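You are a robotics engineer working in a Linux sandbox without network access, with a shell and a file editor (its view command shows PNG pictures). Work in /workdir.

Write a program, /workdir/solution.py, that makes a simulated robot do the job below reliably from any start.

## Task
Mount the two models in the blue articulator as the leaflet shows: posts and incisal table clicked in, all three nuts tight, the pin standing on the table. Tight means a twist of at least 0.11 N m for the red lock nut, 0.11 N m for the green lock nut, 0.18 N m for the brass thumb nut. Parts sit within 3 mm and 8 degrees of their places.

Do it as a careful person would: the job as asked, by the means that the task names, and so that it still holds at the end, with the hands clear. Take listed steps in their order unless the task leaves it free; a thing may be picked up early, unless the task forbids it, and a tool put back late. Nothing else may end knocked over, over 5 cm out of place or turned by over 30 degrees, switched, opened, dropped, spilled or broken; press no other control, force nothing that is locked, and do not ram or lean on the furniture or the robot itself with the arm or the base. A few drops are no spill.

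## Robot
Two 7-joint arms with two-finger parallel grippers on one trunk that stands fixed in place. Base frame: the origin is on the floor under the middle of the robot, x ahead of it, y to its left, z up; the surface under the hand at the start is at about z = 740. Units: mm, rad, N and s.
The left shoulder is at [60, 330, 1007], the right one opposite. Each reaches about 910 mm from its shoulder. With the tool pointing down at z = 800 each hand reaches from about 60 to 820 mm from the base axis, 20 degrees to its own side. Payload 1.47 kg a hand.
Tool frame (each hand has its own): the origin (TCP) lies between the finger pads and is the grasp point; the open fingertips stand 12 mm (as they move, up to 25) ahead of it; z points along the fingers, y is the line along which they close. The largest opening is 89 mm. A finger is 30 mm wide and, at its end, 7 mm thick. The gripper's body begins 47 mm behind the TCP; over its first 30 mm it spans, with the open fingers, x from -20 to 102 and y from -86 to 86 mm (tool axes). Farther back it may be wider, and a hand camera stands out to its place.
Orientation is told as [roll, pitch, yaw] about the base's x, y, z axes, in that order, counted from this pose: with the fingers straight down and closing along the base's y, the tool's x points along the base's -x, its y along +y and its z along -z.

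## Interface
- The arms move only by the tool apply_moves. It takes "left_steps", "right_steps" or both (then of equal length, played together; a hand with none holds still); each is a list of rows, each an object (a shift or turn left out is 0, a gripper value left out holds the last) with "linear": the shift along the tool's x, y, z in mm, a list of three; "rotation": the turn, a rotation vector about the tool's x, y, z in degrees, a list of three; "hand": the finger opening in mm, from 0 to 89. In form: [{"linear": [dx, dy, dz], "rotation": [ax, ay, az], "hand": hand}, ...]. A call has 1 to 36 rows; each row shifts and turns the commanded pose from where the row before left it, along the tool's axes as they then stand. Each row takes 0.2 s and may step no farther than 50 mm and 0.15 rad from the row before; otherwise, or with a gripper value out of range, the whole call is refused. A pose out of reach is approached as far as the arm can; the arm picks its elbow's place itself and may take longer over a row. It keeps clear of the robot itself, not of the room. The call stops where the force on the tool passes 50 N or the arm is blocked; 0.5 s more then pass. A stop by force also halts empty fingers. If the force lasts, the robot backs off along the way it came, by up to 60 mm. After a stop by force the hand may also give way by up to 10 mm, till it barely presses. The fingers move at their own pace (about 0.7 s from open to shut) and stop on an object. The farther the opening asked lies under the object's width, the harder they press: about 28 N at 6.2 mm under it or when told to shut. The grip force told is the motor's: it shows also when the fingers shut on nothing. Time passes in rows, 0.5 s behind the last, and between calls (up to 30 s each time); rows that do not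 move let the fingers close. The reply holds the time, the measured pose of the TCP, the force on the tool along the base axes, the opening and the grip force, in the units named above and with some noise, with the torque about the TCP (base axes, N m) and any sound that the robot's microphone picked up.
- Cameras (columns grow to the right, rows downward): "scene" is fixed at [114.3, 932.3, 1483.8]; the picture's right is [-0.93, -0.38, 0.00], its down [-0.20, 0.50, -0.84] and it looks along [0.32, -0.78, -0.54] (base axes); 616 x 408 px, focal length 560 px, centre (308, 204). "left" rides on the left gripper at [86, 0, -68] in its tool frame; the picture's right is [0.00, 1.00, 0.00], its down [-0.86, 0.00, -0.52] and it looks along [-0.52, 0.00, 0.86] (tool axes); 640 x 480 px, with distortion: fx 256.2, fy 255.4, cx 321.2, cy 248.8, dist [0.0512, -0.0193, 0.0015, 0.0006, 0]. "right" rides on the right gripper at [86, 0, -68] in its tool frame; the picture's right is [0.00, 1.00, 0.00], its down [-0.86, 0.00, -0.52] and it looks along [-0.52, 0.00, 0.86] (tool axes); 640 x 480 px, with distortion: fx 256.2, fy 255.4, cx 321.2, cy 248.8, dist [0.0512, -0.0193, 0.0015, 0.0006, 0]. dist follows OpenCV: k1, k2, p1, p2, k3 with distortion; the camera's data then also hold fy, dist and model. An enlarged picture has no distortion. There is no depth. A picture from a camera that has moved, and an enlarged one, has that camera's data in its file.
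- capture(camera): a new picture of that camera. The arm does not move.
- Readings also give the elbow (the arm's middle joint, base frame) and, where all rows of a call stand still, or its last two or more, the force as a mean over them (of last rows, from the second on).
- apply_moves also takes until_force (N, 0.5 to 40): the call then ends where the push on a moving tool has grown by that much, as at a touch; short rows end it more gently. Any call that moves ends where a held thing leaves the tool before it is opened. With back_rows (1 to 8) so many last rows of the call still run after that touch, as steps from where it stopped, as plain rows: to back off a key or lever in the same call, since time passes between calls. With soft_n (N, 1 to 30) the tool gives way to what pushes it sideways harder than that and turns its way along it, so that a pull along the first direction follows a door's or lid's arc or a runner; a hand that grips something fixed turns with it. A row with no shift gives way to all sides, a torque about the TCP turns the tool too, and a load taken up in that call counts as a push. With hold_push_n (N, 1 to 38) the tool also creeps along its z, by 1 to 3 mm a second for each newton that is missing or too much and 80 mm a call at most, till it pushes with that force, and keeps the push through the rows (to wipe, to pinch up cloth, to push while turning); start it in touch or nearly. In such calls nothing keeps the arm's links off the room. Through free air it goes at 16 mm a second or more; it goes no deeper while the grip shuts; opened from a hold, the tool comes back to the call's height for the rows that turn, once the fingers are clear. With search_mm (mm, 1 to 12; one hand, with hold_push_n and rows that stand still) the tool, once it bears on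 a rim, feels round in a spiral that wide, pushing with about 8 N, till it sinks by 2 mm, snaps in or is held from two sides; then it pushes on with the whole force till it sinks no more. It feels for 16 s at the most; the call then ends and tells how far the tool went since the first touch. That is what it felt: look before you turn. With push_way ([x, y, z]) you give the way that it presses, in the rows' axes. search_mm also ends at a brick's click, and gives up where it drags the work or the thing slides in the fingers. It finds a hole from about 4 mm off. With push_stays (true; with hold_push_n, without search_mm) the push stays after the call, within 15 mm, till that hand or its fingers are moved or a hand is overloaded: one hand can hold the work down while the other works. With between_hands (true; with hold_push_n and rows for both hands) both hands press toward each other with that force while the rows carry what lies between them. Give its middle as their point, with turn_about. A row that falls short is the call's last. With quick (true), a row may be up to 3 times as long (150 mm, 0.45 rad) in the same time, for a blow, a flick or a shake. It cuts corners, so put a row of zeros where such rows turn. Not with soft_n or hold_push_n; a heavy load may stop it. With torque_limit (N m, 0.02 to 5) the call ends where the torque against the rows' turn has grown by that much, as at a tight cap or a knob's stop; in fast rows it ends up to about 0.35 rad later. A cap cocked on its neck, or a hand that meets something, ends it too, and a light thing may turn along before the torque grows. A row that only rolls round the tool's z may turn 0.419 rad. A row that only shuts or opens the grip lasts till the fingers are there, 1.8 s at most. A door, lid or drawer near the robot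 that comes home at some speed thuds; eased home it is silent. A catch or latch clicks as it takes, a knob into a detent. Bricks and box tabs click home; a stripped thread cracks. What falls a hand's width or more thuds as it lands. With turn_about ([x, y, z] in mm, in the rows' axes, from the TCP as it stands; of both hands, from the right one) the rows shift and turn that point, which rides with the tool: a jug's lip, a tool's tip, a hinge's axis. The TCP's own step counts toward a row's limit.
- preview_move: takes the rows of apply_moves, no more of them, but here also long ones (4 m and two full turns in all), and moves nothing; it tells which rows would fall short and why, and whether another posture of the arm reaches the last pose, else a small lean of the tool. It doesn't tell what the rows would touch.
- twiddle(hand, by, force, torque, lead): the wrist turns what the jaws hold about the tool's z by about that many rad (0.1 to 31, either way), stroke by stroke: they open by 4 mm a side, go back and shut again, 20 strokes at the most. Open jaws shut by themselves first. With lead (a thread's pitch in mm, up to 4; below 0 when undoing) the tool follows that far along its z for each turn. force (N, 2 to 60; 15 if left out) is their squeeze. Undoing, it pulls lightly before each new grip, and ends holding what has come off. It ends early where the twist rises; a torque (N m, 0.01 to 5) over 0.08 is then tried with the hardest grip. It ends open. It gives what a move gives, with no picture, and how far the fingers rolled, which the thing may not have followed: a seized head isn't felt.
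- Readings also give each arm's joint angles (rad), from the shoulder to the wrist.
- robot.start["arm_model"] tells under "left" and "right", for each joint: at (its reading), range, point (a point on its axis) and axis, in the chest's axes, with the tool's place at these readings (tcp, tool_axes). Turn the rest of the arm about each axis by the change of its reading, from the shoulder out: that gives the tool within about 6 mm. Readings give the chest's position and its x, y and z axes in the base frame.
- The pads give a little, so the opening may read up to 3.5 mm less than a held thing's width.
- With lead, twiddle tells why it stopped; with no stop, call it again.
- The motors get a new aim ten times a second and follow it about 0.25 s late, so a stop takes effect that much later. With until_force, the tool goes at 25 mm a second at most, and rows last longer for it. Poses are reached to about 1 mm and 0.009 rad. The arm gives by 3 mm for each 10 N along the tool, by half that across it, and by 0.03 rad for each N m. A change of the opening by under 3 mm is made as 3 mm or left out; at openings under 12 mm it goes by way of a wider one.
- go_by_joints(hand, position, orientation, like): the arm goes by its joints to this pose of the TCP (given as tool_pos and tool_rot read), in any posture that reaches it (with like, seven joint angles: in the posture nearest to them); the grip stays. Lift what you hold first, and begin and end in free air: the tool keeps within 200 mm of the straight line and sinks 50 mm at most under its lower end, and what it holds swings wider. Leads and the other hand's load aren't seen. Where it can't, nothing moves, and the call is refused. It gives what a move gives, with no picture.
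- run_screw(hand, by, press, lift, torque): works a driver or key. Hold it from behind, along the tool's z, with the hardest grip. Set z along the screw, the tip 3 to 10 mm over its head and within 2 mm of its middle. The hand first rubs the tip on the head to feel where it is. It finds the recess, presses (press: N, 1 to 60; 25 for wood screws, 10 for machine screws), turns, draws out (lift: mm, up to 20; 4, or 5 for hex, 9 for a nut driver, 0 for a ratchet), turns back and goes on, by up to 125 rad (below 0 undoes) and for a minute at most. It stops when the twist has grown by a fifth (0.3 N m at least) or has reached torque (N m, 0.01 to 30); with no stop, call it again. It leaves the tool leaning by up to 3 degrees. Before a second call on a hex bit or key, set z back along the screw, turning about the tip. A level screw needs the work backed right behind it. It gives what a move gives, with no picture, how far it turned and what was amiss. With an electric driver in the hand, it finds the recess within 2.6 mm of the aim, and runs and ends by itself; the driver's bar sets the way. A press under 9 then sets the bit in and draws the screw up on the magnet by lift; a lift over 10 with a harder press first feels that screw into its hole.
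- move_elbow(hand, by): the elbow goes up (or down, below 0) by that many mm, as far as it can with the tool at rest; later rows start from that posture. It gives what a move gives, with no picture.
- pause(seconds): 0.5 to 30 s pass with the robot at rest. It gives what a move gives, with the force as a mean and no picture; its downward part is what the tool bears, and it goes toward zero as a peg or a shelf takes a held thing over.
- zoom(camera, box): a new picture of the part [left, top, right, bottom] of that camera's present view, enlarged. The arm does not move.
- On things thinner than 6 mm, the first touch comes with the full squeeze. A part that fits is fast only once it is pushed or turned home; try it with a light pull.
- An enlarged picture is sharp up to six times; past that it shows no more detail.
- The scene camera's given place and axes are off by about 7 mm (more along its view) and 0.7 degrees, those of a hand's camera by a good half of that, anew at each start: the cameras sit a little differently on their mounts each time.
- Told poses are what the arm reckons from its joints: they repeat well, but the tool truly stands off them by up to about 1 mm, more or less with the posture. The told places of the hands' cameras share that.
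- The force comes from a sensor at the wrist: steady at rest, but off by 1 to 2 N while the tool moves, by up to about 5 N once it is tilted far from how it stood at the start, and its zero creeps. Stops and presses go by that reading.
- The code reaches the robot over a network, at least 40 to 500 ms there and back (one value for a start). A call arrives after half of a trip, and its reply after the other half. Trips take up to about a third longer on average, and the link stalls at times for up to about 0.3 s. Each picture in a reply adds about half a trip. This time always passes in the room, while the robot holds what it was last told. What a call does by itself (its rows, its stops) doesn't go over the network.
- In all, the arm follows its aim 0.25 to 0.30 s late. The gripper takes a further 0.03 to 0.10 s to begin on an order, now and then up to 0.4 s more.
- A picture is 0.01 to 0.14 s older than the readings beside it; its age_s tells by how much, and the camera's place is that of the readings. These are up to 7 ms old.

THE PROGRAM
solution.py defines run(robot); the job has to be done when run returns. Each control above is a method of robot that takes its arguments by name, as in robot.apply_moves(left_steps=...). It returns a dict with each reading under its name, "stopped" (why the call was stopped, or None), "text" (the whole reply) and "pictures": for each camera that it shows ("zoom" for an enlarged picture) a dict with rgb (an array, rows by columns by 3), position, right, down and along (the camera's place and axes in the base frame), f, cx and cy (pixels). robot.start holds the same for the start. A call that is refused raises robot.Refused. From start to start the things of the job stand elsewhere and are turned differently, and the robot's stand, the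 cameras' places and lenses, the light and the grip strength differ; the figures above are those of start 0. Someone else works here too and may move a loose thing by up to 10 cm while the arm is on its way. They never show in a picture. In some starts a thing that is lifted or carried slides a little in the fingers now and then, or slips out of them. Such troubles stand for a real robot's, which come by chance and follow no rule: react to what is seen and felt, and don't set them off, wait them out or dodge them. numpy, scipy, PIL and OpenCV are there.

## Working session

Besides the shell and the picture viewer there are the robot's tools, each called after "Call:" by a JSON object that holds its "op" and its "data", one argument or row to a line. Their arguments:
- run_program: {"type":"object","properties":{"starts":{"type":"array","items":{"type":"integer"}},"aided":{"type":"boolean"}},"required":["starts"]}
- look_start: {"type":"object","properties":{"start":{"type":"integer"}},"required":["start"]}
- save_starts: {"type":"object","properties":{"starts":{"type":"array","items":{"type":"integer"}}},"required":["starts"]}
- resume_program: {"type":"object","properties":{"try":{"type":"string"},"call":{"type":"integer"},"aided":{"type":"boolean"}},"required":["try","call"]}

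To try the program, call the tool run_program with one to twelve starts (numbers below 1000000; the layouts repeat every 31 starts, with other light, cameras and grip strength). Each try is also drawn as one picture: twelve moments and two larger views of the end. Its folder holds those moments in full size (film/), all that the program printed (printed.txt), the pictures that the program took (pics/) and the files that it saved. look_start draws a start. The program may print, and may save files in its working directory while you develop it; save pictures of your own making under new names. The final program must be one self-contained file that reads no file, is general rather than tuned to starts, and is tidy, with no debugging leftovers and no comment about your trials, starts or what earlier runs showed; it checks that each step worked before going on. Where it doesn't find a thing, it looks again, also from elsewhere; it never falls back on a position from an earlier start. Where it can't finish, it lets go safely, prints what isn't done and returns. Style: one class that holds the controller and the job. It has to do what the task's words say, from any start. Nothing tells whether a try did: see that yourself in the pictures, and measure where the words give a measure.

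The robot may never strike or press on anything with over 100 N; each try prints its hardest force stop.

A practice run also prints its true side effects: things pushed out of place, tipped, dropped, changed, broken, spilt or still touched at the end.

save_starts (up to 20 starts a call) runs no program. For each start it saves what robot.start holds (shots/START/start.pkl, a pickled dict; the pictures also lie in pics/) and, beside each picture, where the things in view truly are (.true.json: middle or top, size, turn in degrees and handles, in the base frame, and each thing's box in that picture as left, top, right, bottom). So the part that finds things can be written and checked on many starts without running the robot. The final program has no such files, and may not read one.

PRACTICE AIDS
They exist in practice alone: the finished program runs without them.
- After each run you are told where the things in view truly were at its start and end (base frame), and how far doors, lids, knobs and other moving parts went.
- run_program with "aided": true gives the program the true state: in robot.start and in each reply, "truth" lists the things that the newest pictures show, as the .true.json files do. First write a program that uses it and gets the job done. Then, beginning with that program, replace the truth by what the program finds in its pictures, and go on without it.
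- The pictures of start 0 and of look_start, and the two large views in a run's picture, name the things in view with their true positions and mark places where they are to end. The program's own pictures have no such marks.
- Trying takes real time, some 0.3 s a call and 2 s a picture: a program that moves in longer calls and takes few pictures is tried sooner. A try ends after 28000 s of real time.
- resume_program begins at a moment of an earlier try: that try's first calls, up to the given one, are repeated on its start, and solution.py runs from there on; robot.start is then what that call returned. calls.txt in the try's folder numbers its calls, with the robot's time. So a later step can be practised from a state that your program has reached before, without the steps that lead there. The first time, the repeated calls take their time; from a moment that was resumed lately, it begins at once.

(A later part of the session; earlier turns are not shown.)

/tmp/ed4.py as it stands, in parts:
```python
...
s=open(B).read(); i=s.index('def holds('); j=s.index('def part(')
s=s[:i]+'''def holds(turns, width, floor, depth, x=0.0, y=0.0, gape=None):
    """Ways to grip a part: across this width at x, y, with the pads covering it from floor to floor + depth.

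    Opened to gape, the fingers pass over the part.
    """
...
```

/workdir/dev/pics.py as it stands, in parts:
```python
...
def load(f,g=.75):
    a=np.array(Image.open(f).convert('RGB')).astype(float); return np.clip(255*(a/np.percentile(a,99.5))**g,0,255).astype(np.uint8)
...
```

```bash
cd /workdir; sed -n 660,963p src/c_job.py; cat src/d_dev.py
```

```text
                self.let_go()
                if standing(self.where[name]):
                    self.where[name] = upright(self.where[name])
                else:
                    self.find(name, fallen=True)

    def put_back(self):
        """Gets rid of the held part, at a free place."""
        name, hand, hold, cloud = self.held.name, self.held.hand, self.held.hold, self.obstacles()
        offers = [self.best_target(name, hand, hold, inv(self.held.pose), landings(self.parts[name], hold, spots), cloud)
                  for spots in islice(self.clearings(name), 4)]
        self.put_down(min(offers + [(1e6, self.held.source)], key=lambda offer: offer[0])[1])

    def nudge(self, name):
        """Pushes a part that can't be gripped where it lies into the open, and looks how it has come to rest."""
        hand, start, shift = self.plan_nudge(name)
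        self.travel(hand, self.within_reach(hand, raised(start, 45)), 0)
        if not self.approach(hand, start, 2):
            self.line(hand, pose(shift) @ start, 4, until_force=6)
            self.where[name] = pose((self.tool(hand) - start)[:3, 3] * [1, 1, 0]) @ self.where[name]
        self.rise(hand, 45)
        self.find(name, fallen=True)

    def set_aside(self, name, shun=()):
        """Moves a part to a free place, setting it upright as far as the hand can."""
        plan = self.plan_righting(name) if tumbled(self.where[name]) else self.plan_moving(name, shun)
        if not plan and name in self.racked:
            raise RuntimeError(f'cannot get the {name} out of the rack')
        if not plan:
            self.nudge(name)
        elif self.pick(plan) and self.lift():
            self.put_down(plan.target)

    # ------------------------------------------------------------ bringing the frame within reach

    def workable(self, frame, margin):
        """Tells if a hand can stand straight over each lock nut with the frame at this pose."""
        over = [frame @ self.parts[name].seat @ grasp(self.parts[name].grips[0], 0) for name in ('green nut', 'red nut')]
        return all(max(self.slack(hand, raised(T, 40)) for hand in SIDE) > margin for T in over)

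    def plan_shift(self):
        """The shortest way to a workable pose of the frame: that pose, the ground swept and the parts in the way."""
        frame, outline = self.where['frame'], self.parts['frame'].model.cloud
        outline, best = outline[outline[:, 2] < 3], None
        loose = [name for name in self.where if name not in self.mounted and name not in self.racked and name != 'frame']
        clouds = {name: apply(self.where[name], self.parts[name].model.cloud) for name in loose}
        fixed = cKDTree(np.r_[self.strangers, clouds.pop('rack')][:, :2])
        trees = {name: cKDTree(cloud[:, :2]) for name, cloud in clouds.items()}
        steps = product(range(-150, 1, 5), range(-90, 91, 10), range(-20, 21, 10))
        for cost, (x, y, yaw) in sorted((np.hypot(x, y) + 0.8 * abs(yaw), (x, y, yaw)) for x, y, yaw in steps):
            if best and cost > best[0]:
                break
            goal = pose((x, y, 0)) @ frame @ flat(yaw=yaw * DEG)
            if not self.workable(goal, 5):
                continue
            swept = np.concatenate([apply(T, outline) for T in between(frame, goal, 15) or [goal]])
            if fixed.query(swept[:, :2], distance_upper_bound=14)[0].min() > 14:
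                blockers = [name for name, tree in trees.items()
                            if tree.query(swept[:, :2], distance_upper_bound=14)[0].min() < 14]
                if not best or cost + 30 * len(blockers) < best[0]:
                    best = (cost + 30 * len(blockers), goal, swept, blockers)
        if not best:
            raise RuntimeError('there is no room for the frame within reach')
        return best[1:]

    def shift_frame(self):
        """Slides the frame toward the robot, by a socket or a post, if its lock nuts would be out of reach."""
        for _ in range(10):
            if self.workable(self.where['frame'], -5 if self.mounted else 1) or 'red nut' in self.mounted:
                return
            goal, swept, blockers = self.plan_shift()
            if blockers:
                self.set_aside(blockers[0], [swept])
                continue
            handles = self.parts['frame'].grips if 'red post' in self.mounted else self.parts['frame'].spare
            plan = self.plan('frame', self.where['frame'], [goal], grasps(handles, 32), beside=self.mounted)
            if not plan:
                break
            if self.pick(plan):
                self.line(plan.hand, goal @ inv(self.held.pose), 3, rest=2)
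                moved, self.where['frame'] = self.tool(plan.hand) @ self.held.pose, self.held.source
                self.grip(plan.hand, plan.hold.width + 10)
                self.held = None
                self.settle('frame', upright(moved))
                self.rise(plan.hand, 75)
                self.grip(plan.hand, 89)
                self.locate(plan.hand, 'frame')
        raise RuntimeError('cannot bring the frame within reach')

    # ------------------------------------------------------------ mounting

    def offset(self, seat):
        """How far the held part stands above its seat, and how far to the side."""
        shift = (inv(seat) @ self.tool(self.held.hand) @ self.held.pose)[:3, 3]
        return shift[2], np.hypot(*shift[:2])

    def true_seat(self, hand, name, place):
        """A part's seat, shifted as far as the part that it goes onto stands off its own."""
        seat, base = self.where['frame'] @ place, BASES.get(name)
        if not base:
            return seat
        T, score, shot = self.measure(hand, base, self.where[base], 3, 3 * DEG, (0.6, 0.01))
        if score > GOOD + 0.1 and shown([shot], self.parts[base].model, T) > 70:
            self.where[base] = T
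        point = raised(seat, self.parts[name].snug - 4)[:3, 3]
        shift = apply(self.where[base] @ inv(self.nearest_seat(base)), point) - point
        return pose(np.clip(shift, -3, 3) * [1, 1, 0]) @ seat

    def set_in(self, plan):
        """Lowers the held part into its seat. Tells if it went down as far as it should; if not, it is put back."""
        name, hand, p = plan.name, plan.hand, self.parts[plan.name]
        place, force = inv(self.where['frame']) @ plan.target, 3 if name in THREADS or name == 'pin' else 8
        for attempt in range(6):
            if not self.carry(self.where['frame'] @ place):
                return False
            if not self.held.sure:
                break
            if not self.locate(hand, 'frame'):
                continue
            seat = self.true_seat(hand, name, place)
            goal, highest = seat @ inv(self.held.pose), p.rest + max(p.doubt, 1.2 + 0.2 * attempt)
            if self.slack(hand, raised(goal, p.entry + 6)) < -5:
                break
            self.touch(hand, goal, p.snug)
            if not self.still_held():
                return False
            if self.offset(seat)[1] > max(6, p.doubt + 2):
                self.rise(hand, 20)
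                break
            self.push(hand, force)
            crosswise = name == 'white plate' and 2.5 < self.offset(seat)[0] < 6.5
            caught = self.offset(seat)[0] > highest + (name not in POSTS) and not crosswise
            if caught and (attempt and name != 'pin' or name in POSTS):
                self.push(hand, 10, search_mm=4)
                self.push(hand, force)
            if not self.still_held():
                return False
            high, aside = self.offset(seat)
            if p.rest * (name not in CLICKS) - max(2, p.doubt) < high < highest and aside < max(3.5, p.doubt):
                return True
            self.rise(hand, p.entry + 10 - min(high, p.entry))
            if crosswise:
                place = min((place @ flat(yaw=way * np.pi / 2) for way in (-1, 1)), key=lambda T: abs(
                    self.wrist(hand, self.where['frame'] @ T @ inv(self.held.pose)) - 165 * DEG))
        self.put_back()
        return False

    def feel_top(self, name, top):
        """Sets nearly shut fingers on a face of a mounted part. Returns the hand, and the pose for a seated part."""
        face, cloud = self.where['frame'] @ self.parts[name].seat, self.obstacles(name, BASES.get(name))
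        poses = [face @ tool_pose((0, 0, top + fingertip(8)), turn * DEG)
                 for turn in ((90, 270) if name in POSTS else (0, 90, 180, 270))]

        def cost(hand, T):
            at_a_pinch = 300 - self.slack(hand, T) + abs(self.wrist(hand, T) - np.pi) / DEG
            effort = 5 * (hand in self.parked) + gap(self.aim[hand], T)[1]
            return min(self.awkwardness(hand, T, 8, 30, cloud), at_a_pinch) + effort

        hand, goal = min(product(SIDE, poses), key=lambda way: cost(*way))
        self.travel(hand, self.within_reach(hand, raised(goal, 45)))
        self.grip(hand, 8)
        self.touch(hand, goal, 16)
        return hand, goal

    def press_home(self, name):
        """Presses a part from above, harder and harder, till it clicks."""
        for _ in range(3):
            if self.snapped:
                break
            hand, _ = self.feel_top(name, CLICKS[name])
            for force in (12, 22, 31, 38, 38):
                if not self.snapped:
                    self.push(hand, force)
            self.push(hand, 1, soft_n=2)
            self.grip(hand, 14)
            self.rise(hand, 35)
            self.rise(hand, 35, grip=89)
            self.locate(hand, 'frame')
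        return self.snapped

    def roll(self, hand, angle, step, **options):
        turns = np.linspace(0, angle, int(abs(angle) / step) + 2)[1:]
        return self.play(hand, [self.aim[hand] @ flat(yaw=turn) for turn in turns], **options)

    def tighten(self, hand, name):
        """Runs a nut down its stud and gives it its twist. Tells if it is then down and tight."""
        (pitch, twist), hold = THREADS[name], self.parts[name].grips[0]
        nut = (self.where['frame'] @ self.parts[name].seat)[:3, 3]
        height = self.where[name][2, 3] + hold.floor + fingertip(hold.width)
        axis = tool_pose((*nut[:2], height), self.bearing(hand, nut) + SIDE[hand] * 165 * DEG)
        if hand in self.parked or self.tool(hand)[2, 3] > height + 30:
            self.travel(hand, raised(axis, 35))
        self.grip(hand, hold.width + 14)
        self.play(hand, self.route(hand, axis, 0, 0), rest=2)
        self.grip(hand, 0)
        self.push(hand, 3)
        for _ in range(4):
            reply = self.note(self.robot.twiddle(hand=hand, by=31, force=15, torque=0.08, lead=pitch))
            self.aim[hand] = self.tool(hand)
            if reply['stopped'] or self.aim[hand][2, 3] < height - self.parts[name].rest - 2:
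                break
        tight = False
        for _ in range(4):
            self.grip(hand, hold.width + 12)
            self.roll(hand, -0.9, 0.2)
            self.grip(hand, 0)
            self.push(hand, 8, soft_n=2)
            tight = 'torque' in str(self.roll(hand, 0.87, 0.025, hold_push_n=8, torque_limit=twist))
            if tight:
                break
        self.grip(hand, hold.width + 12)
        self.rise(hand, 35)
        self.rise(hand, 35, grip=89)
        self.locate(hand, 'frame')
        hand, goal = self.feel_top(name, 14.2)
        high = self.tool(hand)[2, 3] - goal[2, 3]
        self.where[name] = raised(self.nearest_seat(name), np.clip(high, 0, 12))
        self.rise(hand, 35)
        self.rise(hand, 35, grip=89)
        return tight and abs(high) < 3.2

    def sits(self, name):
        """Tells if a part is seen in its seat, level and true to within its leeway, in mm and degrees."""
        hand = next(hand for hand in SIDE if hand not in self.parked)
        self.locate(hand, 'frame')
        seat, leeway = self.nearest_seat(name), self.leeway[name]
        T, score, _ = self.measure(hand, name, seat, 4, doubt=(1.5, 0.02))
        if score < FAIR:
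            self.where[name] = seat
            return not self.shaken
        (distance, angle), self.where[name] = gap(T, seat), T
        return distance < leeway and lean_of(T) < leeway * DEG and angle < 2 * leeway * DEG

    def review(self):
        """After a fall near the frame: clears it of strays, then checks that the top of its stack is in place."""
        strays = [name for name in ORDER if name not in self.mounted and self.near_frame(name, 2)]
        if strays:
            return self.set_aside(strays[-1])
        for name in [name for name in STACK if name in self.mounted][-1:]:
            seat = self.nearest_seat(name)
            hand = max(SIDE, key=lambda hand: self.slack(hand, tool_pose(seat[:3, 3], 0)))
            next(self.go_round(hand, apply(seat, self.parts[name].model.corners), 200), None)
            if not self.sits(name) and not THREADS.keys() & self.mounted:
                self.mounted.remove(name)
                return self.find(name, fallen=True)
        self.shaken = False

    def install(self, name):
        """Tries once to take a part to its seat and to fasten it there."""
        self.shift_frame()
        plan = self.plan_mounting(name, self.where[name], self.parts[name].tilt)
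        if not plan:
            return self.set_aside(name)
        if not (self.pick(plan) and self.lift()):
            return
        self.snapped = False
        if not self.set_in(plan):
            return
        self.let_go(lift=name not in THREADS)
        if name in THREADS and not (self.tighten(plan.hand, name) or self.tighten(plan.hand, name)):
            raise RuntimeError(f'the {name} does not tighten')
        if name in CLICKS and not self.press_home(name):
            raise RuntimeError(f'the {name} does not click in')
        if self.sits(name) or name in CLICKS or name in THREADS:
            self.mounted.append(name)
        self.leeway[name] = min(3.5, self.leeway[name] + 0.4)

    def assemble(self):
        """Mounts the parts in the leaflet's order."""
        attempts = dict.fromkeys(ORDER, 0)
        while len(self.mounted) < len(ORDER):
            name = next(name for name in ORDER if name not in self.mounted)
            attempts[name] += 1
            if attempts[name] > 14:
                raise RuntimeError(f'the {name} does not go into its seat')
            if self.shaken:
                self.review()
            else:
                self.install(name)

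    def prepare(self):
        """Finds the frame, calibrates both cameras on it, and then finds all the rest."""
        for hand in SIDE:
            self.park(hand)
        self.map_table(['frame'])
        for hand in SIDE:
            for _ in range(3):
                if self.calibrate(hand):
                    break
                self.survey(['frame'])
        self.map_table([name for name in self.parts if name not in RACKED])

    def run(self):
        try:
            self.prepare()
            self.assemble()
            print('All parts are mounted.')
        except Exception as trouble:
            print(f'Stopped: {trouble}. Not done:', ', '.join(name for name in ORDER if name not in self.mounted))
        with suppress(RuntimeError, self.robot.Refused):
            if self.held:
                self.put_back()
        for hand in SIDE:
            self.park(hand)

# ================================================================ DEV HARNESS
import pickle, os, time, traceback, warnings
warnings.filterwarnings('ignore','Gimbal')
from PIL import Image
np.set_printoptions(suppress=True, precision=2, linewidth=170)
TRUE={'articulator frame':('frame',(0,-6.5,10.5)),'post rack':('rack',(0,0,12)),'black mounting plate':('black plate',(0,0,6)),'incisal table':('incisal table',(0,0,7.5)),
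 'yellow lower model':('lower model',(0,-1,11.5)),'purple bite record':('bite record',(0,-3.8,4)),'green upper model':('upper model',(0,-1,14)),'white mounting plate':('white plate',(0,0,15)),
 'green post':('green post',(0,3.1,47)),'red post':('red post',(0,3.1,47)),'upper arm':('upper arm',(0,-8.5,8)),'green lock nut':('green nut',(0,0,7)),'red lock nut':('red nut',(0,0,7)),'brass thumb nut':('brass nut',(0,0,7)),'incisal pin':('pin',(0,0,43))}
def true_poses(things):
    return {TRUE[t['name']][0]:flat(*t['centre'],t['yaw']*DEG)@pose(-np.array(TRUE[t['name']][1])) for t in things or [] if t['name'] in TRUE}
def ps(T): return f"{T[:3,3].round(1)} rpy{(Rotation.from_matrix(T[:3,:3]).as_euler('xyz')/DEG).round(1)}"
def log(*a):
    with open('log.txt','a') as f: print(*a,file=f)
class Spy:
    def __init__(s,robot): s.r=robot; s.start=robot.start; s.Refused=robot.Refused; s.n=0; s.truth={}; s.fresh={}; s.loud=False; s.h='right'; s.t=0; s.take(robot.start)
    def take(s,r):
        if r.get('truth'): s.fresh={t['name']:t for t in r['truth']}; s.truth.update(s.fresh)
    def __getattr__(s,k):
        def call(**kw):
            try: r=getattr(s.r,k)(**kw)
            except s.Refused as e: log('REFUSED',k,e); raise
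            s.n+=1; s.take(r); s.t=r.get('time_s',s.t)
            if k not in('zoom','capture'):
                extra=[l for l in r['text'].split('\n') if not l.startswith(('left_','right_','chest','time_s','left joints','right joints','truth')) and 'an f, cx' not in l and l!='taken' and not l.startswith('stops so far')]
                h=s.h=kw.get('hand') or ('left' if 'left_steps' in kw else 'right' if 'right_steps' in kw else s.h)
                line=' '.join(map(str,(f"   #{s.n} t={r.get('time_s')} {h[0]} {k.replace('apply_moves','')}",*[f'{a}={b}' for a,b in kw.items() if 'steps' not in a and a not in('push_way','like','position','orientation','hand')],r.get(h+'_tool_pos'),'F',r.get(h+'_contact_force'),'w',r.get(h+'_grip_width'),'|',' / '.join(extra).replace('the commanded pose now lies on the row','@').split('@')[0].replace('the force on the tool changed by as much as was asked','TOUCH')[:330])))
                with open('all.txt','a') as f: print(line,'M',r.get(h+'_ft_torque'),np.round(r[h+'_joint angles'],1),file=f)
                if extra or s.loud or k=='move_elbow': log(line,*([np.round(r[h+'_joint angles'],1)] if k=='move_elbow' else []))
            return r
        return call
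def draw(shot,m,T,name):
    im=np.clip(255*(shot.image/np.percentile(shot.image,99))**.75,0,255).astype(np.uint8)
    for u in project(shot,apply(T,m.points[visible(shot,m,T)]))[0]: cv2.circle(im,tuple(np.round(np.clip(u,-1e4,1e4)*16).astype(int).tolist()),12,(255,255,0),-1,cv2.LINE_AA,4)
    os.makedirs('ov',exist_ok=True); Image.fromarray(im).save(f'ov/{name}.jpg',quality=88)
class Dev(Articulator):
    def __init__(s,robot,state=None):
        spy=Spy(robot)
        if state:
            d=pickle.load(open(state,'rb')); spy.start={**d['start'],**robot.start,'pictures':d['start']['pictures']}; spy.n=d['n']; spy.truth={**d['truth'],**spy.truth}
        Articulator.__init__(s,spy); s.events=[]
        if state:
            for k,v in d['attrs'].items(): setattr(s,k,v)
            s.racked-=set(s.mounted); s.events=[]
    def save(s,tag):
        attrs={k:v for k,v in s.__dict__.items() if k not in('robot','parts','last_shot')}
        attrs['reading']={k:v for k,v in s.reading.items() if k not in('pictures',)}
        os.makedirs('st',exist_ok=True)
        pickle.dump(dict(attrs=attrs,n=s.robot.n,truth=s.robot.truth,start=s.robot.start),open(f'st/{s.robot.n}.pkl','wb')); log(f'==== {tag}: call {s.robot.n} t={s.reading["time_s"]}')
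    def event(s,text): s.events.append(f'#{s.robot.n} {text}'); log('!!',text)
    def shoot(s,*a,**k):
        s.last_shot=shot=Articulator.shoot(s,*a,**k); shot.n=s.robot.n
        os.makedirs('shots',exist_ok=True)
        pickle.dump(dict(shot={k:v for k,v in shot.__dict__.items() if k not in('image','others')},name=(list(a[3:])+[k.get('name')])[0],where=dict(s.where),held=s.held and dict(s.held.__dict__),opening=s.opening(shot.hand),truth=dict(s.robot.truth)),open(f'shots/{shot.n}.pkl','wb'))
        return shot
    def err(s,name,T):
        t=[t for n,t in s.robot.fresh.items() if n in TRUE and TRUE[n][0]==name]
        if not t: return ''
        t=t[0]; f=s.parts[name].fold
        return f" err{(apply(T,TRUE[t['name']][1])-t['centre']).round(1)}"+(f" {wrap(yaw_of(T)-t['yaw']*DEG,2*np.pi/f)/DEG:.0f}" if f else '')+(f" tilt {t['tilt']}" if t.get('tilt') else '')
    def measure(s,hand,name,guess,*a,**k):
        T,score,shot=r=Articulator.measure(s,hand,name,guess,*a,**k)
        draw(shot,s.parts[name].model,T,f'{shot.n:04d}_{name.replace(" ","_")}')
        log(f'  #{shot.n} measure {name} {score:.2f} {ps(T)} d={(inv(guess)@T)[:3,3].round(1)}{s.err(name,T)}'); return r
    def measure_held(s,hand,*a,**k):
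        old=s.held.pose; r=Articulator.measure_held(s,hand,*a,**k); shot=s.last_shot; n=s.held.name
        draw(shot,s.parts[n].model,shot.tool@s.held.pose,f'{shot.n:04d}_held_{n.replace(" ","_")}')
        d,a=gap(old,s.held.pose)
        if d>4 or a>5*DEG or r<0.4: s.event(f'held {n} {r:.2f} {d:.0f}mm {a/DEG:.0f}deg')
        log(f'  #{shot.n} held {n} {r:.2f} change {ps(inv(old)@s.held.pose)} w={s.opening(hand)}{s.err(n,shot.tool@s.held.pose)}'); return r
    def offset(s,seat):
        r=Articulator.offset(s,seat); t=f'  offset {ps(inv(seat)@s.tool(s.held.hand)@s.held.pose)} F{s.force(s.held.hand)} bias {s.bias}'
        if t!=getattr(s,'_t',''): log(t)
        s._t=t; return r
    def install(s,name):
        s.save(name); return Articulator.install(s,name)
    def pick(s,pl):
        log(f'PICK {pl.name} {pl.hand} lean {lean_of(pl.grasp@DOWN)/DEG:.0f} hand lean {lean_of(s.where[pl.name]@pl.grasp@DOWN)/DEG:.0f} turn {pl.hold.turn/DEG:.0f} cost {pl.cost:.0f}'); r=Articulator.pick(s,pl)
        if not r: s.event('pick failed '+pl.name)
        return r
    def push(s,hand,force,**k):
        if 'search_mm' in k: s.event('search '+str(s.held and s.held.name))
        s.robot.loud=True; r=Articulator.push(s,hand,force,**k); s.robot.loud=False; return r
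    def survey(s,names,everywhere=False):
        if not everywhere: s.event(f'survey {names}')
        return Articulator.survey(s,names,everywhere)
    def calibrate(s,hand):
        r=Articulator.calibrate(s,hand); log('CAL',hand,r,ps(inv(MOUNT)@s.mount[hand]))
        if not r: s.event('calibration failed '+hand)
        return r
    def fly(s,hand,goal,*a,**k):
        r=Articulator.fly(s,hand,goal,*a,**k)
        if not r: s.event(f'fly short {gap(s.tool(hand),goal)[0]:.0f} mm')
        return r
    def set_aside(s,name,*a): s.event('aside '+name); return Articulator.set_aside(s,name,*a)
    def put_back(s,*a): s.event('put back '+s.held.name); return Articulator.put_back(s,*a)
    def plan_shift(s): r=Articulator.plan_shift(s); s.event(f'shift {(r[0]-s.where["frame"])[:2,3].round()} {r[2]}'); return r
    def set_in(s,pl):
        r=Articulator.set_in(s,pl)
        if not r: s.event('set_in failed '+pl.name)
        return r
    def approach(s,hand,goal,height):
        s._miss=[]; s._goal=goal; r=Articulator.approach(s,hand,goal,height); log('  approach',' '.join(s._miss)); s._goal=None; return r
    def touch(s,hand,goal,*a):
        r=Articulator.touch(s,hand,goal,*a); log('  touch',(s.tool(hand)-goal)[:3,3].round(1),f'{gap(s.tool(hand),goal)[1]/DEG:.1f}'); return r
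    def line(s,hand,*a,**k):
        r=Articulator.line(s,hand,*a,**k)
        if getattr(s,'_goal',None) is not None: s._miss.append('%.1f,%.1f'%tuple((s.tool(hand)-s._goal)[:2,3]))
        return r
    def sits(s,name):
        r=Articulator.sits(s,name)
        if not r: s.event('does not sit '+name)
        return r
    def hunt(s,name,place):
        s.save('hunt '+name); t=time.time(); r=Articulator.hunt(s,name,place); T=s.where[name]
        s.event(f'hunt {name} {r} lean {lean_of(T)/DEG:.0f}'); log(f'  hunted {ps(T)} {s.err(name,T)} real {time.time()-t:.0f}'); return r
    def review(s): s.event('review'); return Articulator.review(s)
    def put_down(s,T): log('  PUT DOWN',ps(T),f'lean {lean_of(T)/DEG:.0f} hand lean {lean_of(T@inv(s.held.pose)@DOWN)/DEG:.0f}'); return Articulator.put_down(s,T)
    def feel_top(s,name,top):
        h,G=r=Articulator.feel_top(s,name,top); log('  top felt',name,ps(inv(G)@s.tool(h))); return r
    def go(s,job=None):
        t=time.time()
        try: (job or s.run)()
        except Exception: print(traceback.format_exc()[-900:])
        print(f't={s.robot.t} real={time.time()-t:.0f} calls={s.robot.n};','; '.join(s.events)[:700])
_fit=fit_any_way
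def fit_any_way(shots,m,*a):
    T,score=r=_fit(shots,m,*a); log(f'  #{shots[0].n} any way {len(shots)} shots {score:.2f} {ps(T)} from {a[-1].round()}')
    for sh in shots: draw(sh,m,T,f'{sh.n:04d}_any')
    return r
```

```bash
cd /workdir; cat /tmp/u8.py; cat /tmp/u7.py | head -60; ls runs | tail -40; python /tmp/u8.py 2>&1 | head -60
```

```text
import re,glob,numpy as np
from scipy.spatial.transform import Rotation
def P(m):
    T=np.eye(4); T[:3,3]=np.array(m[2].split(),float); T[:3,:3]=Rotation.from_euler('xyz',np.array(m[3].split(),float),degrees=True).as_matrix(); return T
for d in sorted(glob.glob('/workdir/runs/042*')+glob.glob('/workdir/runs/041*')+glob.glob('/workdir/runs/038*')):
    out=[];F=None;stage=''
    for l in open(d+'/log.txt'):
        m=re.match(r'==== (.*?):',l)
        if m: stage=m[1]
        m=re.search(r'measure (.*?) \d\.[3-9]\d \[(.*?)\] rpy\[(.*?)\]',l)
        if not m: continue
        if m[1]=='frame': F=P(m)
        elif F is not None and stage and m[1] in('white plate','upper arm','pin','upper model'):
            T=np.linalg.inv(F)@P(m)
            if T[2,3]>20 and np.hypot(*T[:2,3])<70:
                yaw=np.degrees(np.arctan2(T[1,0],T[0,0]))
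                out.append(f"{stage[:1]}{stage.split()[-1][:1]}:{m[1].split()[-1][:3]} {T[0,3]:+.1f}"+(f"/{yaw:+.1f}" if m[1]=='upper arm' else ''))
    print(d[-11:],' '.join(out[-9:]))
import sys; sys.path.insert(0,'/workdir')
from solution import *
P=make_parts()
MID={'frame':(0,-6.5,10.5),'black plate':(0,0,6),'incisal table':(0,0,7.5),'lower model':(0,-1,11.5),'bite record':(0,-3.8,4),'upper model':(0,-1,14),'white plate':(0,0,15),'green post':(0,3.1,47),'red post':(0,3.1,47),'upper arm':(0,-8.5,8),'green nut':(0,0,7),'red nut':(0,0,7),'brass nut':(0,0,7),'pin':(0,0,43)}
K=['frame','pin','black plate','white plate','lower model','bite record','upper model','upper arm','red post','red nut','green post','green nut','incisal table','brass nut']
N=None
D={1000:[(612,-139,750,-86),(557,-142,810,0),(619,-139,758,93),(619,-138,824,-91),(618,-139,772,-88),(615,-139,784,-90),(618,-139,800,-91),(611,-139,825,-87),(668,-89,791,-86),(676,-88,833,0),(675,-181,791,-86),(682,-180,833,0),(557,-143,760,-176),N],
2002:[(482,-56,750,169),(494,-1,810,0),(481,-62,758,168),(483,-62,824,165),(482,-61,772,168),(483,-58,784,168),(483,-61,800,164),(484,-54,825,170),(516,-123,791,169),(514,-130,833,0),(425,-105,791,169),(424,-112,833,0),(493,-1,760,-101),(483,-62,832,0)],
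28:[(534,-124,750,-78),(479,-135,810,0),(540,-123,758,101),(541,-124,824,-83),(539,-123,772,-81),(536,-124,784,-81),(539,-124,800,-83),(532,-125,825,-79),(582,-66,791,-78),N,(602,-156,791,-78),(609,-155,833,0),(480,-136,760,-168),N],
29:[(609,-69,750,-18),(593,-122,810,0),(611,-63,758,-18),(612,-63,824,-22),(611,-65,772,-19),(610,-67,784,-21),(612,-64,800,-23),(610,-71,825,-18),(583,1,791,-18),(585,8,833,0),(671,-27,791,-18),(673,-20,833,0),(592,-122,760,-108),(612,-63,832,0)],
30:[(606,-87,750,-108),(553,-68,810,0),(611,-89,758,71),(612,-88,824,-114),(610,-89,772,-109),(608,-87,784,-111),(611,-88,800,-114),(604,-86,825,-109),(676,-62,791,-108),(683,-64,833,0),(648,-149,791,-108),(654,-151,833,0),N,(612,-88,832,0)],
3009:[(609,25,750,-87),(553,22,810,0),(615,24,758,-88),(615,24,824,87),(614,24,772,-89),(611,24,784,-90),(614,24,800,-92),(607,24,825,-88),(666,73,791,-87),(673,73,833,0),(670,-19,791,-88),(677,-19,833,0),(553,22,760,3),(615,24,832,0)],
4001:[(612,21,750,-91),(557,20,810,0),(618,21,758,-91),(619,19,824,85),(617,20,772,-92),(614,20,784,-94),(617,20,800,-95),(610,19,825,-91),(672,66,791,-91),(679,66,833,0),(670,-26,791,-91),(677,-26,833,0),(556,22,760,88),(619,19,832,0)],
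5005:[(617,-36,750,-75),(563,-50,810,0),(623,-34,758,-76),(622,-34,824,-79),(622,-35,772,-76),(619,-35,784,-78),(622,-34,800,-79),(614,-36,825,-75),(662,24,791,-75),(669,26,833,0),(686,-64,791,-75),(693,-63,833,0),(563,-50,760,-164),(622,-34,832,0)],
6006:[(629,-171,750,-98),(575,-162,810,0),(636,-173,758,-99),(636,-173,824,-104),(635,-173,772,-100),N,(635,-173,800,-103),(627,-171,825,-99),(695,-135,791,-98),(702,-136,833,0),(681,-226,791,-98),(689,-227,833,0),(574,-163,760,173),(636,-173,832,0)],
7007:[(654,-192,750,-95),(599,-186,810,0),(660,-193,758,-95),(660,-192,824,80),(659,-193,772,-96),(656,-192,784,-98),(659,-193,800,-100),(652,-191,825,-95),(717,-152,791,-94),(724,-152,833,0),(709,-243,791,-95),(717,-244,833,0),(599,-188,760,175),(660,-192,832,0)],
8012:[(614,-35,750,-75),(561,-51,810,0),(620,-34,758,-76),(620,-35,824,-80),(619,-35,772,-76),(616,-36,784,-78),(619,-35,800,-80),(612,-37,825,-75),(660,24,791,-75),(667,26,833,0),(683,-64,791,-75),(690,-63,833,0),(560,-50,760,-165),(620,-35,832,0)],
9013:[(630,-172,750,-98),(576,-161,810,0),(637,-173,758,81),(637,-171,824,-104),(636,-172,772,-100),(633,-171,784,-102),(636,-171,800,-104),(629,-170,825,-99),(696,-135,791,-98),(703,-136,833,0),(683,-226,791,-98),(690,-227,833,0),(575,-164,760,-98),(637,-171,832,0)]}
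for s,rows in D.items():
    W={k:flat(*r[:3],r[3]*DEG)@pose(-np.array(MID[k])) for k,r in zip(K,rows) if r}
    E={k:inv(P[k].seat)@inv(W['frame'])@W[k] for k in ORDER if k in W}
    d={k:np.linalg.norm(T[:3,3]) for k,T in E.items()}; a={k:abs(wrap(yaw_of(T),2*np.pi/P[k].fold))/DEG for k,T in E.items() if P[k].fold}
    print(s,'worst %.1f mm (%s), %.0f deg (%s)'%(max(d.values()),max(d,key=d.get),max(a.values()),max(a,key=a.get)),'not listed:',[k for k in ORDER if k not in W])
print('x offsets in the frame: lower record upper plate arm(yaw) pin')
for s,rows in D.items():
    W={k:flat(*r[:3],r[3]*DEG)@pose(-np.array(MID[k])) for k,r in zip(K,rows) if r}
    E={k:inv(P[k].seat)@inv(W['frame'])@W[k] for k in ORDER if k in W}
    print(s,[round(float(E[k][0,3]),1) if k in E else None for k in ('incisal table','lower model','bite record','upper model','white plate','upper arm','pin')],round(yaw_of(E['upper arm'])/DEG))
040_start21
040_start22
040_start23
040_start24
040_start25
040_start26
040_start27
041_start17
041_start18
041_start23
041_start24
041_start25
041_start26
041_start54
041_start55
041_start57
042_start47
042_start48
042_start49
042_start50
042_start51
042_start52
042_start53
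042_start56
042_start57
042_start58
042_start85
042_start86
043_start1000
043_start2002
043_start28
043_start29
043_start30
043_start3009
043_start4001
043_start5005
043_start6006
043_start7007
043_start8012
043_start9013
38_start100 um:mod -0.1 wp:pla -0.2 ua:arm -0.7/+0.0 bn:pla +0.2 pp:arm +1.0/-0.6 pp:arm +0.9/+0.5 pp:pin +1.4
38_start103 um:mod -0.2 wp:pla -0.4 ua:arm -0.9/-0.0
38_start104 um:mod -0.4 wp:pla -0.8 ua:arm -1.1/+0.1 bn:pla -1.5 pp:arm +1.7/-0.8 pp:pin +1.2
38_start105 um:mod -0.2 wp:pla +0.0 ua:arm -0.6/+0.1 bn:pla -0.2 pp:arm +1.0/-0.7 pp:pin -0.0
38_start106 um:mod +0.5 wp:pla +0.2 ua:arm +0.3/+0.0 bn:pla -0.4 pp:arm -0.9/-0.7 pp:pin -0.9
38_start107 um:mod -0.2 wp:pla -0.7 ua:arm -0.7/-0.1 bn:pla -1.9 pp:arm +1.0/-0.3 pp:pin -0.0
38_start108 um:mod +0.1 wp:pla +0.4 ua:arm +0.6/+0.3 bn:pla +0.4 pp:arm -1.7/-0.3 pp:pin -3.6 pp:pin -3.4 pp:arm -2.1/-0.8 pp:pin -2.2
038_start93 um:mod -0.3 wp:pla +0.6 ua:arm +1.0/-0.1 bn:pla +0.9 pp:arm +0.8/+0.0 pp:pin +0.2
038_start94 um:mod -0.5 wp:pla -0.6 ua:arm -0.7/+0.2 bn:pla -0.0 pp:arm +1.2/-0.1 pp:pin -1.2
038_start95 um:mod -0.2 wp:pla +0.0 ua:pla +0.4 ua:arm -0.2/+0.2 bn:pla -0.3 pp:arm -0.4/-0.1 pp:arm -1.4/-0.9 pp:pin -3.4
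038_start96 ua:arm -0.2/+0.1 bn:pla -1.2 pp:arm +1.1/+0.3 pp:arm +1.3/-0.0 pp:arm +1.2/-0.0 pp:arm +0.9/-0.0 pp:arm +0.8/+0.0 pp:arm +0.9/-0.0 pp:arm +0.5/+0.1
038_start97 um:mod +0.0 wp:pla +0.1 ua:arm -0.5/+0.1 bn:pla -0.3 pp:arm -1.8/-0.0 pp:pin -2.4
041_start17 ua:pla -5.0 ua:arm -2.5/+0.0 ua:arm -2.7/-0.1 ua:arm -2.8/+0.1 ua:arm -2.6/+0.1 ua:arm -2.7/+0.1 bn:pla -1.7 pp:arm +0.5/+0.2 pp:pin -0.2
041_start18 ua:pla +2.7 ua:pla +3.4 ua:pla +3.4 ua:pla +3.3 ua:pla +3.4 ua:arm +0.6/-0.1 bn:pla +0.1 pp:arm -1.3/+0.1 pp:pin -0.9
041_start23 um:mod +0.3 wp:pla +0.4 ua:arm +0.2/-0.3 bn:pla +1.8
041_start24 um:mod -0.2 wp:pla -0.3 ua:arm -0.5/-0.2 bn:pla +0.3 pp:arm +1.2/-0.8 pp:pin +0.6
041_start25 
041_start26 ua:pla +0.3 ua:pla +0.4 ua:pla +0.6 ua:pla +0.6 ua:pla +0.2 ua:arm -0.6/+0.1 bn:pla -0.2 pp:arm +0.1/-0.7 pp:pin -0.7
041_start54 um:mod -0.0 wp:pla -0.6 ua:arm -0.2/+0.1 bn:pla +0.3 pp:arm -0.2/-0.5 pp:pin +0.8
041_start55 um:mod -0.2 wp:pla -0.2 ua:arm -0.5/-0.1 bn:pla +0.2 pp:arm +0.5/-0.4 pp:pin -0.5
041_start57 um:mod -0.1 wp:pla +0.5
042_start47 um:mod -0.3 wp:pla -0.7 ua:pla -0.8 ua:arm -1.4/+0.1 bn:pla -1.5 pp:arm +0.9/+0.5 pp:pin -0.1
042_start48 um:mod -0.3 wp:pla +0.3 ua:pla +0.4 ua:arm +0.2/+0.2 bn:pla +0.7 pp:arm +0.6/-0.8 pp:pin -0.5
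042_start49 um:mod -0.6 wp:pla -1.1 ua:arm -1.7/-0.1 bn:pla -1.5 bn:pla -1.3 pp:arm +0.5/+0.0 pp:pin -0.1
042_start50 um:mod -0.3 wp:pla -0.2 ua:arm +0.1/+0.3 bn:pla +0.1 pp:arm +1.4/-0.8 pp:pin +0.0
042_start51 um:mod -0.1 wp:pla -0.4 ua:arm -1.0/+0.1 bn:pla +0.0 pp:arm -0.5/-0.8 pp:pin -1.0
042_start52 um:mod +0.4 wp:pla +0.3 ua:arm +0.2/-0.1 bn:pla -0.2 pp:arm -0.3/-0.7 pp:pin +1.0
042_start53 um:mod -0.5 wp:pla -0.0 ua:arm -0.1/+0.1 bn:pla +0.0 pp:arm +1.7/-0.7 pp:pin -1.6
042_start56 um:mod -0.4 wp:pla -0.9 ua:pla -1.4 ua:arm -1.2/+0.0 bn:pla -0.5 pp:arm +1.4/-0.9 pp:pin +1.1
042_start57 um:mod -0.0 wp:pla +0.4 ua:pla +3.3 ua:arm +0.7/-0.0 bn:pla +0.4 pp:arm +0.4/-0.2 pp:pin +0.3
042_start58 um:mod +0.4 wp:pla +0.5 ua:arm +0.3/-0.0 bn:pla +0.5 pp:arm +0.7/-0.4 pp:pin -0.2
042_start85 um:mod -0.4 wp:pla +0.0 ua:arm -1.0/-0.1 bn:pla -0.5 pp:arm -0.3/-0.8 pp:pin -1.6
042_start86 um:mod +0.5 hp:mod +0.1 wp:pla -0.4 ua:arm -0.3/-0.3 bn:pla +0.2 pp:arm +1.2/-0.7 pp:pin +0.4
```

```bash
cd /workdir; cat dev/x.py; cat dev/full.py; cat build.sh; python - <<'E'
import pickle,glob
f=sorted(glob.glob('/workdir/runs/042_start85/st/*.pkl'),key=lambda s:int(s.split('/')[-1][:-4]))
print([x.split('/')[-1] for x in f])
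import sys
d=pickle.load(open(f[-1],'rb'))
for k in list(d['truth'])[:30]: print(d['truth'][k])
E
grep -n "====" runs/042_start85/log.txt | tail -5; awk '/==== brass nut/,/==== pin/' runs/042_start85/all.txt | head -5; ls runs/042_start85
```

```text
def run(robot):
    d=Dev(robot,'/workdir/runs/038_start107/st/278.pkl')
    def job():
        for name in POSTS:
            for k in range(4):
                if name in d.mounted: break
                d.review() if d.shaken else d.install(name)
    d.go(job)
def run(robot):
    Dev(robot).go()
#!/bin/bash
# usage: build.sh [experiment.py]
cd /workdir
if [ -n "$1" ]; then cat src/a_geo.py src/b_parts.py src/c_*.py src/d_dev.py "$1" > solution.py; else cat src/a_geo.py src/b_parts.py src/c_*.py src/e_run.py > solution.py; fi
python3 -m py_compile solution.py
['72.pkl', '97.pkl', '142.pkl', '166.pkl', '212.pkl', '233.pkl', '259.pkl', '278.pkl', '305.pkl', '341.pkl', '383.pkl', '410.pkl', '431.pkl', '475.pkl', '524.pkl', '572.pkl']
{'name': 'articulator frame', 'centre': [631.0, -171.0, 750.0], 'size': [122.0, 145.0, 21.0], 'yaw': -99.0, 'tilt': 0, 'foot_top_z': [740.0, 761.0]}
{'name': 'incisal pin', 'centre': [761.0, -18.0, 789.0], 'size': [14.0, 14.0, 86.0], 'yaw': -89.0, 'tilt': 2, 'foot_top_z': [746.0, 832.0]}
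{'name': 'black mounting plate', 'centre': [637.0, -172.0, 758.0], 'size': [52.0, 52.0, 12.0], 'yaw': 80.0, 'tilt': 0, 'foot_top_z': [752.0, 765.0]}
{'name': 'white mounting plate', 'centre': [637.0, -172.0, 824.0], 'size': [52.0, 52.0, 30.0], 'yaw': -104.0, 'tilt': 0, 'foot_top_z': [809.0, 839.0]}
{'name': 'yellow lower model', 'centre': [636.0, -172.0, 772.0], 'size': [62.0, 54.0, 23.0], 'yaw': -100.0, 'tilt': 0, 'foot_top_z': [760.0, 783.0]}
{'name': 'purple bite record', 'centre': [633.0, -171.0, 784.0], 'size': [64.0, 50.0, 8.0], 'yaw': -101.0, 'tilt': 0, 'foot_top_z': [780.0, 789.0]}
{'name': 'green upper model', 'centre': [636.0, -172.0, 800.0], 'size': [62.0, 54.0, 28.0], 'yaw': -104.0, 'tilt': 0, 'foot_top_z': [786.0, 813.0]}
{'name': 'upper arm', 'centre': [629.0, -171.0, 825.0], 'size': [112.0, 127.0, 16.0], 'yaw': -99.0, 'tilt': 0, 'foot_top_z': [817.0, 833.0]}
{'name': 'red post', 'centre': [696.0, -135.0, 791.0], 'size': [14.0, 26.0, 94.0], 'yaw': -99.0, 'tilt': 0, 'foot_top_z': [744.0, 838.0]}
{'name': 'red lock nut', 'centre': [703.0, -136.0, 833.0], 'size': [25.0, 25.0, 14.0], 'yaw': 98.0, 'tilt': 0, 'foot_top_z': [826.0, 840.0]}
{'name': 'green post', 'centre': [683.0, -226.0, 791.0], 'size': [14.0, 26.0, 94.0], 'yaw': -99.0, 'tilt': 0, 'foot_top_z': [744.0, 838.0]}
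{'name': 'green lock nut', 'centre': [690.0, -227.0, 833.0], 'size': [25.0, 25.0, 14.0], 'yaw': -140.0, 'tilt': 0, 'foot_top_z': [826.0, 840.0]}
{'name': 'incisal table', 'centre': [576.0, -163.0, 760.0], 'size': [28.0, 28.0, 15.0], 'yaw': 82.0, 'tilt': 0, 'foot_top_z': [752.0, 767.0]}
{'name': 'brass thumb nut', 'centre': [637.0, -172.0, 832.0], 'size': [28.0, 28.0, 14.0], 'yaw': 73.0, 'tilt': 0, 'foot_top_z': [825.0, 839.0]}
{'name': 'small steel ring', 'centre': [549.0, 245.0, 767.0], 'size': [34.0, 34.0, 54.0], 'yaw': -90.0, 'tilt': 0, 'foot_top_z': [740.0, 794.0]}
{'name': 'large steel ring', 'centre': [549.0, 325.0, 767.0], 'size': [50.0, 50.0, 54.0], 'yaw': -90.0, 'tilt': 0, 'foot_top_z': [740.0, 794.0]}
{'name': 'blue sprue base', 'centre': [549.0, 595.0, 751.0], 'size': [59.0, 59.0, 22.0], 'yaw': -90.0, 'tilt': 0, 'foot_top_z': [740.0, 762.0]}
{'name': 'ring carrier', 'centre': [599.0, 460.0, 747.0], 'size': [150.0, 146.0, 14.0], 'yaw': -90.0, 'tilt': 0, 'foot_top_z': [740.0, 754.0]}
{'name': 'three-tooth segment', 'centre': [570.0, -518.0, 765.0], 'size': [25.0, 17.0, 36.0], 'yaw': -90.0, 'tilt': 0, 'foot_top_z': [747.0, 783.0]}
{'name': 'bridge die', 'centre': [569.0, -552.0, 763.0], 'size': [10.0, 16.0, 31.0], 'yaw': -90.0, 'tilt': 0, 'foot_top_z': [747.0, 778.0]}
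{'name': 'post rack', 'centre': [760.0, 29.0, 752.0], 'size': [140.0, 44.0, 24.0], 'yaw': -89.0, 'tilt': 0, 'foot_top_z': [740.0, 764.0]}
{'name': 'premolar die', 'centre': [569.0, -484.0, 763.0], 'size': [8.0, 16.0, 31.0], 'yaw': -90.0, 'tilt': 0, 'foot_top_z': [747.0, 778.0]}
{'name': 'yellow silicone ring', 'centre': [634.0, 245.0, 767.0], 'size': [45.0, 45.0, 54.0], 'yaw': -90.0, 'tilt': 0, 'foot_top_z': [740.0, 794.0]}
{'name': 'large ring liner', 'centre': [714.0, 245.0, 765.0], 'size': [45.0, 45.0, 50.0], 'yaw': -90.0, 'tilt': 0, 'foot_top_z': [740.0, 790.0]}
{'name': 'leaflet', 'centre': [920.0, -108.0, 873.0], 'size': [420.0, 193.0, 265.0], 'yaw': -86.0, 'tilt': 0, 'foot_top_z': [740.0, 1005.0]}
{'name': 'gold crown', 'centre': [659.0, -517.0, 766.0], 'size': [10.0, 10.0, 8.0], 'yaw': -90.0, 'tilt': 0, 'foot_top_z': [762.0, 770.0]}
{'name': 'crown stand', 'centre': [659.0, -545.0, 753.0], 'size': [100.0, 40.0, 26.0], 'yaw': -90.0, 'tilt': 0, 'foot_top_z': [740.0, 765.0]}
219:==== green nut: call 410 t=705.3
228:==== green nut: call 431 t=743.2
253:==== red nut: call 475 t=963.5
278:==== brass nut: call 524 t=1191.2
303:==== pin: call 572 t=1411.2
all.txt
calls.txt
film
film.png
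log.txt
ov
pics
printed.txt
shots
solution.py
st
```

```bash
cd /workdir; awk '/==== brass nut/,0' runs/042_start85/log.txt | cut -c1-260
```

```text
==== brass nut: call 524 t=1191.2
PICK brass nut right lean 0 hand lean 0 turn 165 cost 6
  #526 measure brass nut 0.79 [ 586.3 -299.2  740.2] rpy[-0. -0.  0.] d=[-0.2 -2.9  0.2] err[-0.7 -0.2  0.2]
  #533 held brass nut 0.89 change [-0.4 -1.   0.2] rpy[ 0.2 -0.2 -0. ] w=27.2 err[-0.3 -0.1  0.3]
  #534 measure frame 0.56 [ 636.5 -172.5  739.4] rpy[  0.   -0.  -98.8] d=[ 0.8  0.3 -0.6] err[-0.9 -0.5 -0.1] 0
  #535 measure white plate 0.75 [ 637.3 -172.1  808.6] rpy[  0.1  -0.  -98.6] d=[-0.4  0.1  0.1] err[-0.7 -0.1 -0.4] -1
  approach -0.1,-0.1 -0.5,-1.0 -0.0,-0.1
   #539 t=1214.7 r  until_force=5 [637.9, -171.6, 860.2] F [0.1, -1.0, 0.0] w 27.2 | stopped in row 14 (right hand): TOUCH; 
  touch [0.2 0.2 6.6] 0.4
  offset [0.3 0.  6.6] rpy[-0.3 -0.1 -0.3] F[ 0.1 -1.   0. ] bias -0.6
   #540 t=1217.4 r  hold_push_n=2.4 soft_n=1 [638.1, -171.5, 860.1] F [-0.7, -1.1, 2.3] w 27.2 | 
  offset [0.5 0.1 6.5] rpy[-0.2 -0.1 -0.3] F[-0.7 -1.1  2.3] bias -0.6
   #545 t=1226.3 r  hold_push_n=2.4 soft_n=1 [636.5, -172.8, 858.6] F [-1.1, -1.1, 2.9] w 27.6 | 
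   #546 t=1289.1 r twiddle by=31 force=15 torque=0.08 lead=1.0 [636.3, -172.9, 855.9] F [-0.2, -0.8, -0.3] w 42.0 | fingers rolled: 19.199 / strokes: 7
   #547 t=1349.2 r twiddle by=31 force=15 torque=0.08 lead=1.0 [636.4, -172.6, 854.7] F [-0.1, -0.7, -0.7] w 42.0 | fingers rolled: 15.708 / strokes: 6
   #548 t=1373.7 r twiddle by=31 force=15 torque=0.08 lead=1.0 [636.1, -172.5, 855.1] F [-0.5, -0.7, -0.7] w 42.0 | fingers rolled: 2.304 / strokes: 3 / stopped: the twist at the wrist rose to the torque asked for
   #552 t=1381.0 r  hold_push_n=7.4 soft_n=2 [636.3, -171.6, 855.0] F [-2.3, -1.2, 7.4] w 27.6 | 
   #553 t=1384.0 r  hold_push_n=8 torque_limit=0.27 [636.5, -171.7, 854.2] F [-0.3, -1.3, 0.1] w 27.2 | stopped in row 7 (right hand): the torque grew by the amount asked; the commanded pose is now the measured one
  #557 measure frame 0.68 [ 636.6 -171.9  739.9] rpy[  0.  -0. -99.] d=[-0.6  0.  -0.1] err[-0.8  0.1  0.4] 0
  approach 0.5,-0.0 0.5,0.3 0.5,0.3 -0.8,-0.4 0.7,0.4 -0.1,0.4 -0.1,-0.4 -0.3,-0.1
   #568 t=1407.9 r  until_force=5 [636.6, -172.0, 863.7] F [-0.3, -0.7, 0.3] w 7.2 | stopped in row 13 (right hand): TOUCH; 
  touch [-0.  -0.1  0.2] 0.2
  top felt brass nut [ 0.   0.1 -0.2] rpy[ 0.   0.2 -0.2]
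  #571 measure frame 0.62 [ 636.5 -172.1  739.4] rpy[  0.1   0.1 -98.9] d=[ 0.2 -0.1 -0.6] err[-1.  -0.1 -0.1] 0
  #572 measure brass nut 0.81 [ 636.9 -171.9  825.3] rpy[-0.  -0.5 21.1] d=[ 0.4 -0.   0.8] err[-0.2  0.   0.3]
==== pin: call 572 t=1411.2
PICK pin right lean 16 hand lean 16 turn 300 cost 22
  #574 measure pin 0.88 [760.6 -19.  746.9] rpy[ -0.6  -1.6 -88.8] d=[ 0.1 -0.4  0.5] err[0.  0.3 0.8] tilt 2
  #581 held pin 0.72 change [ 0.8  0.1 -0.2] rpy[-0.2 -0.4  0. ] w=13.7 err[-0.3 -0.1  1.2]
  #582 measure frame 0.82 [ 636.7 -172.1  739.6] rpy[ -0.   -0.  -98.9] d=[-0.   0.2 -0.4] err[-0.7 -0.1  0.1] 0
  #583 measure upper arm 0.59 [ 636.6 -171.8  816.7] rpy[ -0.2   0.4 -99.7] d=[ 0.6 -0.8  0.2] err[-0.8  0.6 -0.3] -1
  approach -0.2,0.4 -0.3,0.1 -0.3,0.2 0.6,-0.3 -0.4,-0.0 0.3,0.5 0.3,0.2
   #592 t=1448.7 r  until_force=5 [570.9, -160.8, 863.1] F [-0.8, -0.9, -0.8] w 13.7 | stopped in row 16 (right hand): TOUCH; 
  touch [ 0.7 -0.2  0.7] 0.3
  offset [-0.6  0.6  0.7] rpy[-0.   0.2  0.3] F[-0.8 -0.9 -0.8] bias -1.3
   #593 t=1451.3 r  hold_push_n=1.7 soft_n=1 [571.0, -160.7, 863.1] F [-1.7, -1.4, 3.0] w 13.7 | 
  offset [-0.7  0.6  0.7] rpy[-0.   0.2  0.3] F[-1.7 -1.4  3. ] bias -1.3
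  #598 measure frame 0.79 [ 636.7 -172.1  739.4] rpy[ -0.   -0.1 -98.9] d=[-0.  -0.  -0.6] err[-0.7 -0.1 -0.1] 0
  #599 measure pin 0.72 [ 576.1 -160.9  767.4] rpy[  -0.1    0.1 -128.9] d=[-1.7 -0.5  0.4] err[ 0.1 -0.   0.4]
```

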